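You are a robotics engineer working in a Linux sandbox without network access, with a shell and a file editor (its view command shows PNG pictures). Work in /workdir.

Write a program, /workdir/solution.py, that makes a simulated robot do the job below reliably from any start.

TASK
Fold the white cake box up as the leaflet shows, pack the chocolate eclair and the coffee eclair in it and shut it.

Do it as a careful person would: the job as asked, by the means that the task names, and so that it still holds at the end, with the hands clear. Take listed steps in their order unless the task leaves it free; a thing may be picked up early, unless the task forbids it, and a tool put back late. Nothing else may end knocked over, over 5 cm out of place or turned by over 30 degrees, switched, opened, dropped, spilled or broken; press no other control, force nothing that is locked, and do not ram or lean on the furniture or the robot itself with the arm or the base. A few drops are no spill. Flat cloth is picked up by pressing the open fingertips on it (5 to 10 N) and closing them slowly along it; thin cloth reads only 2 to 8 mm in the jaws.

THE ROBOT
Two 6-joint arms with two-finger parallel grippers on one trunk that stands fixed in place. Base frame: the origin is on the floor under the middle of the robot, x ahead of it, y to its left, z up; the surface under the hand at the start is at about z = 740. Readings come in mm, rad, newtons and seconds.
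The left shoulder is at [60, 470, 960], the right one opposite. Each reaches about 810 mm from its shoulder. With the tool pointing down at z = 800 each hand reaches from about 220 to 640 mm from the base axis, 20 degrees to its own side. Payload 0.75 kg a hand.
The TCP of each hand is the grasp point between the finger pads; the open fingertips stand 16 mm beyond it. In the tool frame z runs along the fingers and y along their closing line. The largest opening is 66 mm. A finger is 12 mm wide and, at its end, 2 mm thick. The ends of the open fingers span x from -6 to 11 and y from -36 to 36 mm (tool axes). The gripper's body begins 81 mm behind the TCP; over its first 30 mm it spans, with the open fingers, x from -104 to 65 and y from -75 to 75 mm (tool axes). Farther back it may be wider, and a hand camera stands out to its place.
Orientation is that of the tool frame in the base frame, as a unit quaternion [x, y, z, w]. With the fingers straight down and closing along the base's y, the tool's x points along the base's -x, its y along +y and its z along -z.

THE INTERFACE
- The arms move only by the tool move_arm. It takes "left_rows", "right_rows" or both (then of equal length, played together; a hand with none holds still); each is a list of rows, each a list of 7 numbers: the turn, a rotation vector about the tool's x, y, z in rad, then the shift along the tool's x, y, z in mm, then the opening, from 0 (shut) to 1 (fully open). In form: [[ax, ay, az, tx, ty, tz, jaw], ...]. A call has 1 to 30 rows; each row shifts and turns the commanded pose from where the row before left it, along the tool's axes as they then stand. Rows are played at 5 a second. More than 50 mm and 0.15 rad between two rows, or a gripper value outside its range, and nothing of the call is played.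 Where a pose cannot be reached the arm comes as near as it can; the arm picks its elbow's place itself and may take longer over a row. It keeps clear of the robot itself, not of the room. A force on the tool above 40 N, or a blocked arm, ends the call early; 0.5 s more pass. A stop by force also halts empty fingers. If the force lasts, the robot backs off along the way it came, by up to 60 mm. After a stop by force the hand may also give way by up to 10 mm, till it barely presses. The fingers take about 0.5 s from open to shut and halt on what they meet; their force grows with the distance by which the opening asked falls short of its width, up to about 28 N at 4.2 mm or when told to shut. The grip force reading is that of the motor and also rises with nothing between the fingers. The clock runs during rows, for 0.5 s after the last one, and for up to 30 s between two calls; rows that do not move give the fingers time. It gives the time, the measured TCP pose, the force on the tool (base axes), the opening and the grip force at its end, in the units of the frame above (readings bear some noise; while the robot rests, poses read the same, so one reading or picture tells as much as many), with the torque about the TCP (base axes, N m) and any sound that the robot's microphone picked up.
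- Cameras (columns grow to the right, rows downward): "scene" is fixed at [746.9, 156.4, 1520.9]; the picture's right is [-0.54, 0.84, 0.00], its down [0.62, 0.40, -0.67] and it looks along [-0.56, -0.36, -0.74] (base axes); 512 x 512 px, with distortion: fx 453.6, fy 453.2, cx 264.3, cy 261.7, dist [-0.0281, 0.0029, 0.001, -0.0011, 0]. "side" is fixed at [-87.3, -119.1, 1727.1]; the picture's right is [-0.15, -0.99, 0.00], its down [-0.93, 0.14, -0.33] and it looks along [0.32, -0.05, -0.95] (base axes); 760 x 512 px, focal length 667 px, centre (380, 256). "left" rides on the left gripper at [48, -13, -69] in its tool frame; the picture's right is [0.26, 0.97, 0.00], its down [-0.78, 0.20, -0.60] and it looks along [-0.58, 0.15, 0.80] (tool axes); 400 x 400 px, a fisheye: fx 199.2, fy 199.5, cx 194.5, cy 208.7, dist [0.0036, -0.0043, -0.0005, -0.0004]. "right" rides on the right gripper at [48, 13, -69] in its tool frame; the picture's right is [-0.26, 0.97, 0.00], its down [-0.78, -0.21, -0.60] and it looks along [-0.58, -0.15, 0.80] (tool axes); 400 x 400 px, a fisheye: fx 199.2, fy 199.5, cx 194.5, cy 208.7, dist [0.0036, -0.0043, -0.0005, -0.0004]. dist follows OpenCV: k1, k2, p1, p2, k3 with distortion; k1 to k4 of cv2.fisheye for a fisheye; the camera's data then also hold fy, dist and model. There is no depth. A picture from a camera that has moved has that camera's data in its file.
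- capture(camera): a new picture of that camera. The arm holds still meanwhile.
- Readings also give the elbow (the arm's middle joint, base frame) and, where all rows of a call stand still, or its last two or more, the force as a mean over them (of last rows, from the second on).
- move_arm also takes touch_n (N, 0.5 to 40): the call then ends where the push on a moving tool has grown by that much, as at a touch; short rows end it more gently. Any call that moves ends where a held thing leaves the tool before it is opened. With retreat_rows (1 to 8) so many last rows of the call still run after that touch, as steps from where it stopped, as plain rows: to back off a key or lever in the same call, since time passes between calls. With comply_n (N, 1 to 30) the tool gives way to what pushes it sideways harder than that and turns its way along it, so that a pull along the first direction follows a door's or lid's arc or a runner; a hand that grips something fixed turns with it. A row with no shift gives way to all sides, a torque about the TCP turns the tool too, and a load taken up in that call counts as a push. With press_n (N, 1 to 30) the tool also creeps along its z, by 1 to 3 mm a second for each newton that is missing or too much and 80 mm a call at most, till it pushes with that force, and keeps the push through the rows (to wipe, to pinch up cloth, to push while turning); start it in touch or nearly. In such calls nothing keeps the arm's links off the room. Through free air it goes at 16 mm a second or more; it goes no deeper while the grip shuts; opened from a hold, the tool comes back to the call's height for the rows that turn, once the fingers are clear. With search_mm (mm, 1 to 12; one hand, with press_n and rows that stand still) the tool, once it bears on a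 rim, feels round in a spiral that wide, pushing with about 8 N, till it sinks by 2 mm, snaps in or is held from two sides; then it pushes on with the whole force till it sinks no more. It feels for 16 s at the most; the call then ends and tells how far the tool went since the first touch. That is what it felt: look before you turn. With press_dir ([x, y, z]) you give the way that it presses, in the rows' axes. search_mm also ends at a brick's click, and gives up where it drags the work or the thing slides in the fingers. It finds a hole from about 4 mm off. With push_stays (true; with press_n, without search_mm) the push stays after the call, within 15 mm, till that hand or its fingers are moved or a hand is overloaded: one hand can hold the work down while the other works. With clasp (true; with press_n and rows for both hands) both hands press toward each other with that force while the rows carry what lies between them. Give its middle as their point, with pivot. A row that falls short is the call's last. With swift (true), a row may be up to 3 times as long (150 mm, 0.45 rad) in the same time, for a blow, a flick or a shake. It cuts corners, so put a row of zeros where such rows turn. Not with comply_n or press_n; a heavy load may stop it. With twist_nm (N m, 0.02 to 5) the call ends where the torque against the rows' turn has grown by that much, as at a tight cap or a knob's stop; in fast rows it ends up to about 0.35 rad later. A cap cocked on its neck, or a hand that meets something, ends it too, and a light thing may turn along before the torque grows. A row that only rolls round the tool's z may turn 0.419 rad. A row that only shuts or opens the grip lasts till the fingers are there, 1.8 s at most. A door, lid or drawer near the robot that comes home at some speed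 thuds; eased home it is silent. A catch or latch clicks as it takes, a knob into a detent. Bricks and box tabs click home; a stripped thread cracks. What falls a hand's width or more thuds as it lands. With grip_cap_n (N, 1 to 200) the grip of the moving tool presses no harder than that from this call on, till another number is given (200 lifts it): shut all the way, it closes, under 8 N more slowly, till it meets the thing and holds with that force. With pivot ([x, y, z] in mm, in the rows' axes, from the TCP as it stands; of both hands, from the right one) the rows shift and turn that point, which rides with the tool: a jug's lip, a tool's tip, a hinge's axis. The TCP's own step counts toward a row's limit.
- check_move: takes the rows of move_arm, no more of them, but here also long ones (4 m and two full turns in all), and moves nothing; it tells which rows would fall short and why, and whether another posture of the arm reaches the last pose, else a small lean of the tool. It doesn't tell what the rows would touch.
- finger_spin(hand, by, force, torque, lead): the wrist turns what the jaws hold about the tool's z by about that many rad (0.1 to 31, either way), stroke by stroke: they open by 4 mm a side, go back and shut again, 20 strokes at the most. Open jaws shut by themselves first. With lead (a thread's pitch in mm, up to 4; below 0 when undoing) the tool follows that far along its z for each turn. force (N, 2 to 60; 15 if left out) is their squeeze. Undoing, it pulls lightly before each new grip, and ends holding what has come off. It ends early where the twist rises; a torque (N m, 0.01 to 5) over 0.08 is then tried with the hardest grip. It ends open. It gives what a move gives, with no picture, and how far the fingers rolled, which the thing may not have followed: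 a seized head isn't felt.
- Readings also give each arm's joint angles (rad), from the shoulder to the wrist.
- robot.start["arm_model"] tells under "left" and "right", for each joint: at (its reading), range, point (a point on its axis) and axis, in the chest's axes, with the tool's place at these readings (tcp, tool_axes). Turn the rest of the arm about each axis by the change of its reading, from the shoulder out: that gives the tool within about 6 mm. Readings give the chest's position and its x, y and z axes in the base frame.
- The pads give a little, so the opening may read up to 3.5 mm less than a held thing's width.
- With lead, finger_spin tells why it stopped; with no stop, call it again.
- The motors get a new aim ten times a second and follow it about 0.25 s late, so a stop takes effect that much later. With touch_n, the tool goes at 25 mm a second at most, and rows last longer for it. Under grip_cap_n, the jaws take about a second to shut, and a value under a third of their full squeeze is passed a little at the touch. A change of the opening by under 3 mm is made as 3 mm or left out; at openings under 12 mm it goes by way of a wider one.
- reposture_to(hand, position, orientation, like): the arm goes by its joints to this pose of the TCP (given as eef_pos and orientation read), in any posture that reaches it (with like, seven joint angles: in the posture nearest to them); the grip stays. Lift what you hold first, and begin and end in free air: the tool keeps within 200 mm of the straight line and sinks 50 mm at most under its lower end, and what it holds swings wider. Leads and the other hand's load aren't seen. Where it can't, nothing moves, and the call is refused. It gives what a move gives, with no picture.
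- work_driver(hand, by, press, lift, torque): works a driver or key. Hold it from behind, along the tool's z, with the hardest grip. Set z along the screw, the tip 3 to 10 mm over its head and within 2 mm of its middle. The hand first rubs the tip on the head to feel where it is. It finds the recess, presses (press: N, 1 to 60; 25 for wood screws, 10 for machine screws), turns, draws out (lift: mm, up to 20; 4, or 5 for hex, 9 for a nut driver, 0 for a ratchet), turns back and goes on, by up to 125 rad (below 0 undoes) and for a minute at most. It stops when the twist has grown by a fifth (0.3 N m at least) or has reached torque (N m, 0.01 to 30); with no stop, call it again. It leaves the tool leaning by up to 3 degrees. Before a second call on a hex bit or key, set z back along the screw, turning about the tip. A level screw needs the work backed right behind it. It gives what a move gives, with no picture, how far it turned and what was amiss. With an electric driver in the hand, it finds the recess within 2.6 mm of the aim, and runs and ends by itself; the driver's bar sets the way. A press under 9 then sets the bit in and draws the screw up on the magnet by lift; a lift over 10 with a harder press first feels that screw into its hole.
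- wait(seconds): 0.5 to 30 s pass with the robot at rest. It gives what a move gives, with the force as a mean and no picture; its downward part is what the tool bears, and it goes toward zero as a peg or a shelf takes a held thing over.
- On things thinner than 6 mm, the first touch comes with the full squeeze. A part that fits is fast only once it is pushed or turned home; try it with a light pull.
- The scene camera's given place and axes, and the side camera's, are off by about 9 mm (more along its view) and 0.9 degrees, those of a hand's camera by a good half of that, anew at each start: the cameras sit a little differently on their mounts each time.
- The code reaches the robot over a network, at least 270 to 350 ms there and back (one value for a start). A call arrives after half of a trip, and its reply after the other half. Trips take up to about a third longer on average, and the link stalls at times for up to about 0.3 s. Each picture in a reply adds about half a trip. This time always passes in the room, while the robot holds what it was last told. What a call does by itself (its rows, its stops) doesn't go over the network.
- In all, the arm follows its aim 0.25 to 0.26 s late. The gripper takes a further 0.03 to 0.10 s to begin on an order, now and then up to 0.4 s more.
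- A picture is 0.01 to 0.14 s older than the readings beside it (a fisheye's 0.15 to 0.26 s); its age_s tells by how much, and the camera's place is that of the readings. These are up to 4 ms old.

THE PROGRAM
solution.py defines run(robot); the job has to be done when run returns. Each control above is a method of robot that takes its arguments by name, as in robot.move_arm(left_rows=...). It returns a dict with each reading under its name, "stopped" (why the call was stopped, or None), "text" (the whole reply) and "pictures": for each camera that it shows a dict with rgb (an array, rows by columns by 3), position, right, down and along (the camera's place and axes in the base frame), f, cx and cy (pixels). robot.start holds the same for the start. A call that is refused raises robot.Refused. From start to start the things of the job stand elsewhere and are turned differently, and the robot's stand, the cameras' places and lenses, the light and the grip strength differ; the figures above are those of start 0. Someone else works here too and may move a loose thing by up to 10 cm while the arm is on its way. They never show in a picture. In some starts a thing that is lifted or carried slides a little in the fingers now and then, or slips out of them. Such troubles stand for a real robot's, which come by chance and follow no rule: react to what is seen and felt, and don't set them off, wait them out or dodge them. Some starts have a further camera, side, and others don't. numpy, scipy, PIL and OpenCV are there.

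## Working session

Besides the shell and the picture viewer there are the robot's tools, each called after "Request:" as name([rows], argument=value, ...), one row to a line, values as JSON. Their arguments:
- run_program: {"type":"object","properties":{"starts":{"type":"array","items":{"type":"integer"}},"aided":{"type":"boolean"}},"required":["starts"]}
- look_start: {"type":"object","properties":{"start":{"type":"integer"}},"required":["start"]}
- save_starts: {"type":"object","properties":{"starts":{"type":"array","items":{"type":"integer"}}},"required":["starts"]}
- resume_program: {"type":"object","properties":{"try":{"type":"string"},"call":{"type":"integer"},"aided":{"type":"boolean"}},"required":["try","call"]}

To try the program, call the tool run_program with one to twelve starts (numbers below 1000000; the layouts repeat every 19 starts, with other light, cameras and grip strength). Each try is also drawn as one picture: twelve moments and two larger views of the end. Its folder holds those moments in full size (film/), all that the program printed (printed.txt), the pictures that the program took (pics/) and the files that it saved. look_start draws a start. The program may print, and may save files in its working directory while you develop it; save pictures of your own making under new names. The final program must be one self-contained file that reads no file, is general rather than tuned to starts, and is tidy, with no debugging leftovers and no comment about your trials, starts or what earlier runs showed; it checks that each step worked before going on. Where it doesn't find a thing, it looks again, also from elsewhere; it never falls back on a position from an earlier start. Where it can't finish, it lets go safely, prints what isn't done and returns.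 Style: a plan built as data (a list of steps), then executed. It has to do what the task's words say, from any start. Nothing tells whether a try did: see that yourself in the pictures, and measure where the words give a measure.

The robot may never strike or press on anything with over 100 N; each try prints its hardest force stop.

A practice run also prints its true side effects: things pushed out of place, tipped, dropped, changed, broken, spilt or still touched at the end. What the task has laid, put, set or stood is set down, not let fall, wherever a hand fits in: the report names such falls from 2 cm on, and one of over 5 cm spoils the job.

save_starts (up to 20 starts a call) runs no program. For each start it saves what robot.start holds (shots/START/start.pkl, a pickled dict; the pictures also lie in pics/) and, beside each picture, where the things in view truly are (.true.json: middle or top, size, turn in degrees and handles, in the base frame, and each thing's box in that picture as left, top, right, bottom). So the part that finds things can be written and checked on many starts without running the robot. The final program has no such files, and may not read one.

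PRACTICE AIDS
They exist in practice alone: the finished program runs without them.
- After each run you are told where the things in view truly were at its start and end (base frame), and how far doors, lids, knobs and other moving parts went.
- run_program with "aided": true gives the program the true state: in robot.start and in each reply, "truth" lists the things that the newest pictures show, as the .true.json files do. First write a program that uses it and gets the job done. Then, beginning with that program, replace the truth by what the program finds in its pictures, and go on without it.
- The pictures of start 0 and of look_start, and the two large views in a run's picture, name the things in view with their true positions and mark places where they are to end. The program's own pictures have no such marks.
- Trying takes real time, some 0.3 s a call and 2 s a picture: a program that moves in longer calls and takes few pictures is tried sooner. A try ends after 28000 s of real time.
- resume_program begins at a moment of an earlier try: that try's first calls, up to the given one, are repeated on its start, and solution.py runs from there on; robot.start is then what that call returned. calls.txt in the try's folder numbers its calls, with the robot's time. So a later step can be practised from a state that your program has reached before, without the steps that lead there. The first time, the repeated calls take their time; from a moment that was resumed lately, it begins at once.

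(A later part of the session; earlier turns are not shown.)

```bash
cd /workdir && ls -la . dev dev/old && wc -l dev/*.py
```

```text
.:
total 76
drwxr-xr-x  8 agent agent  4096 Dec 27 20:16 .
drwxr-xr-x 22 root  root   4096 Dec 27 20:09 ..
drwxr-xr-x  3 agent agent  4096 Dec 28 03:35 dev
drwxr-xr-x  2 agent agent  4096 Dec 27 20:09 pics
drwxr-xr-x 70 agent agent  4096 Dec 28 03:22 runs
drwxr-xr-x 21 agent agent  4096 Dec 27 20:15 shots
-rw-r--r--  1 agent agent 30521 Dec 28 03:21 solution.py
drwxr-xr-x  3 agent agent  4096 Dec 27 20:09 start0
drwxr-xr-x  2 agent agent  4096 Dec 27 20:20 v

dev:
total 128
drwxr-xr-x 3 agent agent  4096 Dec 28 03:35 .
drwxr-xr-x 8 agent agent  4096 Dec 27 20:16 ..
-rw-r--r-- 1 agent agent  3937 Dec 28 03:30 calib.py
-rw-r--r-- 1 agent agent  1659 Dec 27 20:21 cam.py
-rw-r--r-- 1 agent agent 14056 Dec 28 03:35 job.py
-rw-r--r-- 1 agent agent  3497 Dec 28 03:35 kin.py
-rw-r--r-- 1 agent agent   939 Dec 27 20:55 maps.py
-rw-r--r-- 1 agent agent   723 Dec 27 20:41 mk.py
-rw-r--r-- 1 agent agent  4967 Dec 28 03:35 model.py
-rw-r--r-- 1 agent agent  1027 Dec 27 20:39 mont.py
drwxr-xr-x 2 agent agent  4096 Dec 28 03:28 old
-rw-r--r-- 1 agent agent 23083 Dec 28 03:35 ops.py
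-rw-r--r-- 1 agent agent  5468 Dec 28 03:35 plan.py
-rw-r--r-- 1 agent agent 11143 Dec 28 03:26 rig.py
-rw-r--r-- 1 agent agent 14657 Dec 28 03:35 see.py
-rw-r--r-- 1 agent agent   689 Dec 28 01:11 tr.py
-rw-r--r-- 1 agent agent  1946 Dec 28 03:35 util.py

dev/old:
total 136
drwxr-xr-x 2 agent agent 4096 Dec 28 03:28 .
drwxr-xr-x 3 agent agent 4096 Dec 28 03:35 ..
-rw-r--r-- 1 agent agent 3740 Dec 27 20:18 arm0.py
-rw-r--r-- 1 agent agent 1739 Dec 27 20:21 cal0.py
-rw-r--r-- 1 agent agent 9182 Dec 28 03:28 calib.py
-rw-r--r-- 1 agent agent 3292 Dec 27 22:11 dbg.py
-rw-r--r-- 1 agent agent 1592 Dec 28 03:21 e1.py
-rw-r--r-- 1 agent agent  301 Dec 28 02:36 e10.py
-rw-r--r-- 1 agent agent 1941 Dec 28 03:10 e11.py
-rw-r--r-- 1 agent agent 1966 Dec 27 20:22 e2.py
-rw-r--r-- 1 agent agent 1251 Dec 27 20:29 e3.py
-rw-r--r-- 1 agent agent 1031 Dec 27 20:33 e4.py
-rw-r--r-- 1 agent agent   25 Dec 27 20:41 e5.py
-rw-r--r-- 1 agent agent  956 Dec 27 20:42 e6.py
-rw-r--r-- 1 agent agent  184 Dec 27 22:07 e7.py
-rw-r--r-- 1 agent agent  339 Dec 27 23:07 e8.py
-rw-r--r-- 1 agent agent  910 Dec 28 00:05 e9.py
-rw-r--r-- 1 agent agent 1941 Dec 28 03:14 e_shut.py
-rw-r--r-- 1 agent agent 3295 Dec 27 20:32 fing.py
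-rw-r--r-- 1 agent agent 2994 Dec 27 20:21 fit0.py
-rw-r--r-- 1 agent agent 5405 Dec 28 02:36 h.py
-rw-r--r-- 1 agent agent 7623 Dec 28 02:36 h2.py
-rw-r--r-- 1 agent agent  414 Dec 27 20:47 kp.py
-rw-r--r-- 1 agent agent 1974 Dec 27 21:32 prep.py
-rw-r--r-- 1 agent agent 7606 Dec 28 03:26 rig.py
-rw-r--r-- 1 agent agent  573 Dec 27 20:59 tilt.py
-rw-r--r-- 1 agent agent 1776 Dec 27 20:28 trk.py
-rw-r--r-- 1 agent agent 1324 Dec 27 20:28 trk2.py
-rw-r--r-- 1 agent agent 1052 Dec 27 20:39 trk3.py
   77 dev/calib.py
   39 dev/cam.py
  298 dev/job.py
  117 dev/kin.py
   13 dev/maps.py
   11 dev/mk.py
  114 dev/model.py
   19 dev/mont.py
  490 dev/ops.py
  116 dev/plan.py
  252 dev/rig.py
  292 dev/see.py
   10 dev/tr.py
   33 dev/util.py
 1881 total
```

```bash
cd /workdir/dev && cat mk.py old/dbg.py util.py kin.py cam.py model.py
```

```text
# usage: mk.py exp.py [run call]
import sys,pickle,glob,base64,os
D='/workdir/dev/'
parts=[p for p in 'kin cam model calib rig see'.split() if os.path.exists(D+p+'.py')]
src=''.join(open(D+p+'.py').read() for p in parts)
state=''
if len(sys.argv)>2:
    a=sys.argv[2].split('.'); run=sorted(glob.glob(f'/workdir/runs/{int(a[0]):03d}_'+(f'start{a[1]}' if len(a)>1 else '*')))[0]
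    e=[l for l in pickle.load(open(run+'/log.pkl','rb')) if l['n']==int(sys.argv[3])][0]
    state=base64.b64encode(pickle.dumps({k:e[k] for k in('arms','truth','n','mem')})).decode(); print(run)
open('/workdir/solution.py','w').write(src+f'\nSTATE={state!r}\n'+open(D+'dbg.py').read()+''.join(open(D+f).read() for f in sys.argv[1].split(',')))

import pickle, base64, copy
np.set_printoptions(suppress=True, precision=1, linewidth=220)
LOG = []
SHORT = {'left side':'far side','right side':'near side','left front ear':'far front ear','right front ear':'near front ear','left back ear':'far back ear','right back ear':'near back ear','left lid wing':'far wing','right lid wing':'near wing','front wall':'front','wall top':'top','inner wall':'inner','back wall':'back','lid flap':'flap','white cake box':'box'}
class Dev(Rig):
    def __init__(s, robot):
        s.odd = None; s.said = {}; s.truth = {}; s.n = 0; s.tag = ''; s.mem = {}
        super().__init__(robot)
        if STATE:
            st = pickle.loads(base64.b64decode(STATE))
            for h in HANDS: s.arms[h].__dict__.update(st['arms'][h])
            s.truth = {**st['truth'], **s.truth}; s.n = st['n']; s.mem = st['mem']
    def note(s, r):
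        for t in r.get('truth') or []:
            n = t['name'].replace('white cake box ', ''); s.truth[SHORT.get(n, n)] = dict(t, n=s.n)
        return super().note(r)
    def call(s, control, **kw):
        s.n += 1
        r = super().call(control, **kw)
        e = dict(kind='pic' if control == 'capture' else 'move', n=s.n, tag=s.tag, r={k: v for k, v in s.reading.items() if k not in ('pictures', 'truth', 'text')}, truth=dict(s.truth),
                 arms={h: copy.deepcopy(a.__dict__) for h, a in s.arms.items()}, mem=copy.deepcopy(s.mem))
        if control == 'capture': e.update(cam=kw['camera'], pic=r['pictures'][kw['camera']])
        else:
            e['text'] = r.get('text', '')
            odd = [l for l in e['text'].split('\n') if l.strip() and 'joints allow' not in l and not l.startswith(('time_s', 'left_', 'right_', 'chest', 'truth'))]
            odd = [l for l in odd if not l.startswith(('stops so far', 'stopped in'))]
            if odd and odd != s.odd: print('   TEXT', ' / '.join(odd)[:300])
            if 'out of reach' in e['text']: LOG.append(e); raise GiveUp('short')
            s.odd = odd
        LOG.append(e)
        return r
    def pic(s, cam, tag=''):
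        s.tag = tag; return s.look(cam)
    def mark(s, name):
        s.call('wait', seconds=0.5); print(f'MARK {name} call {s.n}')
    def tbox(s):
        b = s.truth['box']; return flat_pose([b['centre'][0], b['centre'][1], np.radians(b['yaw'] + 180)])
    def tang(s):
        return {n: t['now'] for n, t in s.truth.items() if 'now' in t}
    def say(s, tag, *hands):
        B = s.mem.get('B', s.tbox()); b = s.truth['box']; I = lambda v: ','.join(f'{x:.0f}' for x in v)
        out = f'[{s.n}] {tag}: '
        for h in hands:
            a = s.arms[h]; out += f"{h[0]} {I((inv(B) @ a.tip())[:3, 3])} e {I(B[:3,:3].T @ s.error(h))} w{a.width:.1f} g{s.reading[h + '_finger_force']:.0f} F {I(B[:3,:3].T @ s.reading[h + '_wrist_force'])} "
        new = {n: round(t['now']) for n, t in s.truth.items() if 'now' in t}
        print(out + '| ' + ' '.join(f"{n}={v}" for n, v in sorted(new.items()) if abs(v - s.said.get(n, 0)) > 0) + f" | {I(b['centre'])} {(b['yaw'] + 360) % 360 - 180:.0f}" + (f" t{b['tilt']}" if b['tilt'] else ''))
        s.said = new

def run(robot):
    try:
        main(Dev(robot))
    except GiveUp as e:
        print('GIVEUP', e)
    finally:
        pickle.dump(LOG, open('log.pkl', 'wb'))
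import pickle,glob,json,sys,time,os
for _f in 'kin cam model rig see calib job ops plan'.split(): exec(open(f'/workdir/dev/{_f}.py').read())
np.set_printoptions(suppress=True,linewidth=200,precision=1)
def rundir(n):
    a=str(n).split('.'); return sorted(glob.glob(f'/workdir/runs/{int(a[0]):03d}_'+(f'start{a[1]}' if len(a)>1 else '*')))[0]
def load(n): return pickle.load(open(rundir(n)+'/log.pkl','rb'))
def pics(n): return [l for l in load(n) if l['kind']=='pic']
def truth(s):
    things={}
    for f in glob.glob(f'/workdir/shots/{s}/pics/*.true.json'):
        for t in json.load(open(f))['things']: things[t['name'].replace('white cake box ','')]=t
    return things
def start(s): return pickle.load(open(f'/workdir/shots/{s}/start.pkl','rb'))
def tplace(b,add=180): return np.array([b['centre'][0],b['centre'][1],(b['yaw']+add+180)%360-180])
def rectify(p,T,u0,u1,v0,v1,s=2,z=3):
    U,V=np.meshgrid(np.arange(u1,u0,-1/s),np.arange(v1,v0,-1/s),indexing='ij')
    px=project(p,apply(T,np.stack([U,V,U*0+z],-1))).astype('f4')
    return cv2.remap(p['rgb'][:,:,::-1].copy(),px[...,0],px[...,1],cv2.INTER_CUBIC)
def overlay(v,box,S=1.0,white=False):
    im=v.picture['rgb'][:,:,::-1].copy() if not white else cv2.cvtColor((127+127*v.white).astype('u1'),cv2.COLOR_GRAY2BGR)
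    im=cv2.resize(im,None,fx=S,fy=S,interpolation=cv2.INTER_CUBIC)
    i,_,px,n=silhouette(v,box)
    if len(px):
        o,f=find_edges(v,px,n,2)
        for q,ok in zip(px,f): cv2.circle(im,tuple(((q+.5)*S-.5).round().astype(int)),1,(0,200,0) if ok else (0,0,255),-1)
    return im
def sheet(ims,cols,size=None):
    size=size or ims[0].shape[0]
    def sq(a):
        m=(a.shape[1]-a.shape[0])//2; a=a[:,m:m+a.shape[0]]; return cv2.resize(a,(size,size),interpolation=cv2.INTER_AREA)
    ims=[sq(a) for a in ims]
    while len(ims)%cols: ims.append(ims[0]*0)
    cv2.imwrite('/workdir/v/m.png',np.vstack([np.hstack(ims[i:i+cols]) for i in range(0,len(ims),cols)]))
import re
from collections import namedtuple
from copy import copy, deepcopy
from itertools import product

import cv2
import numpy as np
from scipy.spatial.transform import Rotation

# ---------------------------------------------------------------- geometry and kinematics

TABLE = 740.0
HAND_LENGTH = 199.7
SHOULDER = {"left": np.array([60.0, 470.0, 960.0]), "right": np.array([60.0, -470.0, 960.0])}
MIRROR = {"left": np.array([-1, 1, 1, -1, 1, -1.0]), "right": np.ones(6)}
Q_LOW = np.array([-3.054, -1.815, 0.035, -3.054, -1.833, -3.054])
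Q_HIGH = np.array([3.054, 1.222, 3.107, 3.054, 2.199, 3.054])
X, Y, Z = np.eye(3)


def rot(vector):
    return cv2.Rodrigues(np.asarray(vector, float))[0]


def turn_z(degrees):
    return rot(Z * np.radians(degrees))


def rotvec(matrix):
    return Rotation.from_matrix(matrix).as_rotvec()


def pose(R=np.eye(3), p=(0, 0, 0)):
    T = np.eye(4)
    T[:3, :3], T[:3, 3] = R, p
    return T


def inv(T):
    return pose(T[:3, :3].T, -T[:3, :3].T @ T[:3, 3])


def apply(T, points):
    return np.asarray(points, float) @ T[:3, :3].T + T[:3, 3]


def twist(x):
    return pose(rot(x[:3]), x[3:])


def untwist(T):
    return np.r_[rotvec(T[:3, :3]), T[:3, 3]]


def on_table(place):
    """The pose of a place (x, y, yaw in degrees) on the table."""
    return pose(turn_z(place[2]), [place[0], place[1], TABLE])


def place_of(T):
    return np.array([T[0, 3], T[1, 3], np.degrees(np.arctan2(T[1, 0], T[0, 0]))])


def unit(v):
    v = np.asarray(v, float)
    return v / np.linalg.norm(v)


FLANGE = rot(Y * np.pi / 2)
TIP = pose(p=[4.0, 0, 16])
MOUNT = {"left": pose(rot(np.radians([-31.2, -23.98, 72.42])), [48, -12.7, -70]),
         "right": pose(rot(np.radians([-25.7, -33.38, 100.82])), [48, 12.7, -70])}


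def chain(hand, q):
    """Tool pose, and the points and axes of the six joints."""
    q = np.asarray(q) * MIRROR[hand]
    R1 = rot(Z * q[0])
    R2 = R1 @ rot(Y * q[1])
    R3 = R2 @ rot(Y * (q[2] - np.pi / 2))
    R4 = R3 @ rot(X * q[3])
    R5 = R4 @ rot(Y * q[4])
    R6 = R5 @ rot(X * q[5])
    shoulder = SHOULDER[hand]
    elbow = shoulder + R2 @ [60, 0, 300]
    wrist = elbow + R3 @ [300, 0, 0]
    points = np.array([shoulder, shoulder, elbow, wrist, wrist, wrist])
    axes = np.array([Z, R1[:, 1], R1[:, 1], R3[:, 0], R4[:, 1], R5[:, 0]]) * MIRROR[hand][:, None]
    return pose(R6 @ FLANGE, wrist + R5 @ [HAND_LENGTH, 0, 0]), points, axes


def forward(hand, q):
    return chain(hand, q)[0]


def jacobian(hand, q):
    T, points, axes = chain(hand, q)
    return np.vstack([np.cross(axes, T[:3, 3] - points).T, axes.T])


def inverse(hand, T):
    """Elbow-up joint angles for a tool pose, or None where it is out of reach."""
    w = T[:3, 3] - HAND_LENGTH * T[:3, 2] - SHOULDER[hand]
    yaw = np.arctan2(w[1], w[0])
    r = np.hypot(w[0], w[1])
    d = np.hypot(r, w[2])
    upper, bend = np.hypot(60, 300), np.arctan2(60, 300)
    if d > upper + 299.5:
        return None
    lift = np.arccos((upper ** 2 + d ** 2 - 300 ** 2) / (2 * upper * d))
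    knee = np.arccos((upper ** 2 + 300 ** 2 - d ** 2) / (2 * upper * 300))
    q2 = np.pi / 2 - np.arctan2(w[2], r) - lift - bend
    q3 = np.pi - knee + bend
    M = (rot(Z * yaw) @ rot(Y * (q2 + q3 - np.pi / 2))).T @ T[:3, :3] @ FLANGE.T
    q = np.array([yaw, q2, q3, np.arctan2(M[1, 0], -M[2, 0]), np.arccos(np.clip(M[0, 0], -1, 1)),
                  np.arctan2(M[0, 1], M[0, 2])]) * MIRROR[hand]
    return q if np.all(q > Q_LOW) and np.all(q < Q_HIGH) else None


def camera_pose(picture):
    R = np.array([picture["right"], picture["down"], picture["along"]], float).T
    u, _, vt = np.linalg.svd(R)
    return pose(u @ vt, picture["position"])


def project(picture, points):
    """Pixels of points given in the camera's own frame."""
    x, y, z = np.moveaxis(np.asarray(points, float), -1, 0)
    k = picture.get("dist", np.zeros(5))
    if picture.get("model") == "fisheye":
        r = np.maximum(np.hypot(x, y), 1e-9)
        t = np.arctan2(r, z)
        t2 = np.minimum(t, 1.5) ** 2
        s = t * (1 + t2 * (k[0] + t2 * (k[1] + t2 * (k[2] + t2 * k[3])))) / r
        a, b = x * s, y * s
    else:
        z = np.maximum(z, 1e-3)
        x, y = np.clip(x / z, -1.5, 1.5), np.clip(y / z, -1.5, 1.5)
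        r2 = x * x + y * y
        s = 1 + r2 * (k[0] + r2 * (k[1] + r2 * k[4]))
        a = x * s + 2 * k[2] * x * y + k[3] * (r2 + 2 * x * x)
        b = y * s + k[2] * (r2 + 2 * y * y) + 2 * k[3] * x * y
    return np.stack([picture["cx"] + picture["f"] * a, picture["cy"] + picture.get("fy", picture["f"]) * b], -1)


def rays(picture, pixels):
    """Unit rays in the camera's own frame."""
    pixels = np.asarray(pixels, float).reshape(-1, 1, 2)
    K = np.array([[picture["f"], 0, picture["cx"]], [0, picture.get("fy", picture["f"]), picture["cy"]], [0, 0, 1]])
    k = np.asarray(picture.get("dist", np.zeros(5)), float)
    if picture.get("model") == "fisheye":
        flat = cv2.fisheye.undistortPoints(pixels, K, k)
    else:
        flat = cv2.undistortPoints(pixels, K, k)
    d = np.column_stack([flat.reshape(-1, 2), np.ones(len(flat))])
    return d / np.linalg.norm(d, axis=1, keepdims=True)


# ---------------------------------------------------------------- the box

# The flat blank in the box frame: u across (away from the robot), v toward the front wall, z up.
BOARD = 3.0
HALF_PANELS = {
    # name: (parent, hinge point, hinge axis, outline of the half at u > 0)
    "base": (None, None, None, [(0, 86.6), (81.5, 86.6), (81.5, -86.6), (0, -86.6)]),
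    "front": ("base", (0, 86.6), X, [(0, 135.6), (81.5, 135.6), (81.5, 86.6), (0, 86.6)]),
    "top": ("front", (0, 135.6), X, [(0, 142.3), (79, 142.3), (79, 135.6), (0, 135.6)]),
    "inner": ("top", (0, 142.3), X, [(0, 188.5), (27, 188.5), (29, 192), (61, 192), (63, 188.5),
                                     (76.3, 188.5), (79, 142.3), (0, 142.3)]),
    "back": ("base", (0, -86.6), -X, [(0, -86.6), (81.5, -86.6), (81.5, -135.5), (0, -135.5)]),
    "lid": ("back", (0, -135.5), -X, [(0, -135.5), (77.2, -135.5), (77.2, -299.1), (0, -299.1)]),
    "flap": ("lid", (0, -299.1), -X, [(0, -299.1), (72, -299.1), (60, -339), (0, -339)]),
}
PAIRED_PANELS = {
    "side": ("base", (81.5, 0), -Y, [(81.5, 83.3), (130.5, 83.3), (130.5, -83.3), (81.5, -83.3)]),
    "front ear": ("side", (0, 83.3), X, [(84.5, 83.3), (84.5, 142), (118, 142), (129, 122), (129, 83.3)]),
    "back ear": ("side", (0, -83.3), -X, [(84.5, -83.3), (129, -83.3), (129, -119), (118, -139.5),
                                          (84.5, -139.5)]),
    "wing": ("lid", (77.2, 0), -Y, [(77.2, -142), (87, -146), (97, -156), (108, -171), (117, -187),
                                    (117, -277), (77.2, -292)]),
}
SIDES = {"far": 1, "near": -1}


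def build_panels():
    panels = {}
    for name, (parent, point, axis, half) in HALF_PANELS.items():
        panels[name] = (parent, point, axis, np.array(half[1:-1] + [(-u, v) for u, v in half[-2:0:-1]], float))
    for side, sign in SIDES.items():
        for name, (parent, point, axis, outline) in PAIRED_PANELS.items():
            panels[f"{side} {name}"] = (f"{side} side" if parent == "side" else parent, (point[0] * sign, point[1]),
                                        axis * [1, sign, 1], np.array(outline[::sign], float) * [sign, 1])
    return panels


PANELS = build_panels()


def panel_poses(angles):
    """For each panel, where its flat points get to (box frame) at these crease angles in degrees."""
    poses = {}
    for name, (parent, point, axis, _) in PANELS.items():
        if parent is None:
            poses[name] = np.eye(4)
        else:
            R, c = rot(axis * np.radians(angles.get(name, 0.0))), np.array([*point, BOARD / 2])
            poses[name] = poses[parent] @ pose(R, c - R @ c)
    return poses


def along_outline(corners, step):
    """Points round a polygon, its corners among them, and the outline's direction at each."""
    points, ways = [], []
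    for a, b in zip(corners, np.roll(corners, -1, 0)):
        count = max(1, round(np.linalg.norm(b - a) / step))
        points += [a + (b - a) * k / count for k in range(count)]
        ways += [unit(b - a)] * count
    return np.array(points), np.array(ways)


def build_rim():
    """Points on the rims of all flat panels: for each its panel, the point and the rim's direction."""
    names, points, ways = [], [], []
    for name, (_, _, _, outline) in PANELS.items():
        p, w = along_outline(np.column_stack([outline, np.zeros(len(outline))]), 7.0)
        names, points, ways = names + [name] * len(p), points + [p], ways + [w]
    return np.array(names), np.concatenate(points), np.concatenate(ways)


RIM_PANEL, RIM, RIM_WAY = build_rim()
RIM_INDEX = np.array([list(PANELS).index(name) for name in RIM_PANEL])


def with_children(names):
    """These panels and all that hang on them."""
    names = set(names)
    for name, (parent, *_) in PANELS.items():
        if parent in names:
            names.add(name)
    return names


def rim_poses(place, angles):
    """For each rim point, the pose of its panel in the base frame."""
    return (on_table(place) @ np.array(list(panel_poses(angles).values())))[RIM_INDEX]


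def carried(poses, points):
    return np.einsum("nij,nj->ni", poses[:, :3, :3], points) + poses[:, :3, 3]


class Box:
    """The box as it is believed to be: its place on the table, and its creases' angles with their doubts."""

    def __init__(self, place):
        self.place = np.array(place, float)
        self.angles = {name: 0.0 for name in PANELS if name != "base"}
        self.doubts = dict.fromkeys(self.angles, 0.0)

    def expect(self, name, angle, doubt):
        self.angles[name], self.doubts[name] = float(angle), doubt

    def rim(self):
        return carried(rim_poses(self.place, self.angles), RIM)

    def polygons(self, names, angles=None):
        """Both faces of these panels, in the base frame."""
        poses = rim_poses(self.place, angles or self.angles)
        faces = [carried(poses, RIM + Z * z) for z in (0, BOARD)]
        return [face[RIM_PANEL == name] for name in names for face in faces]
```

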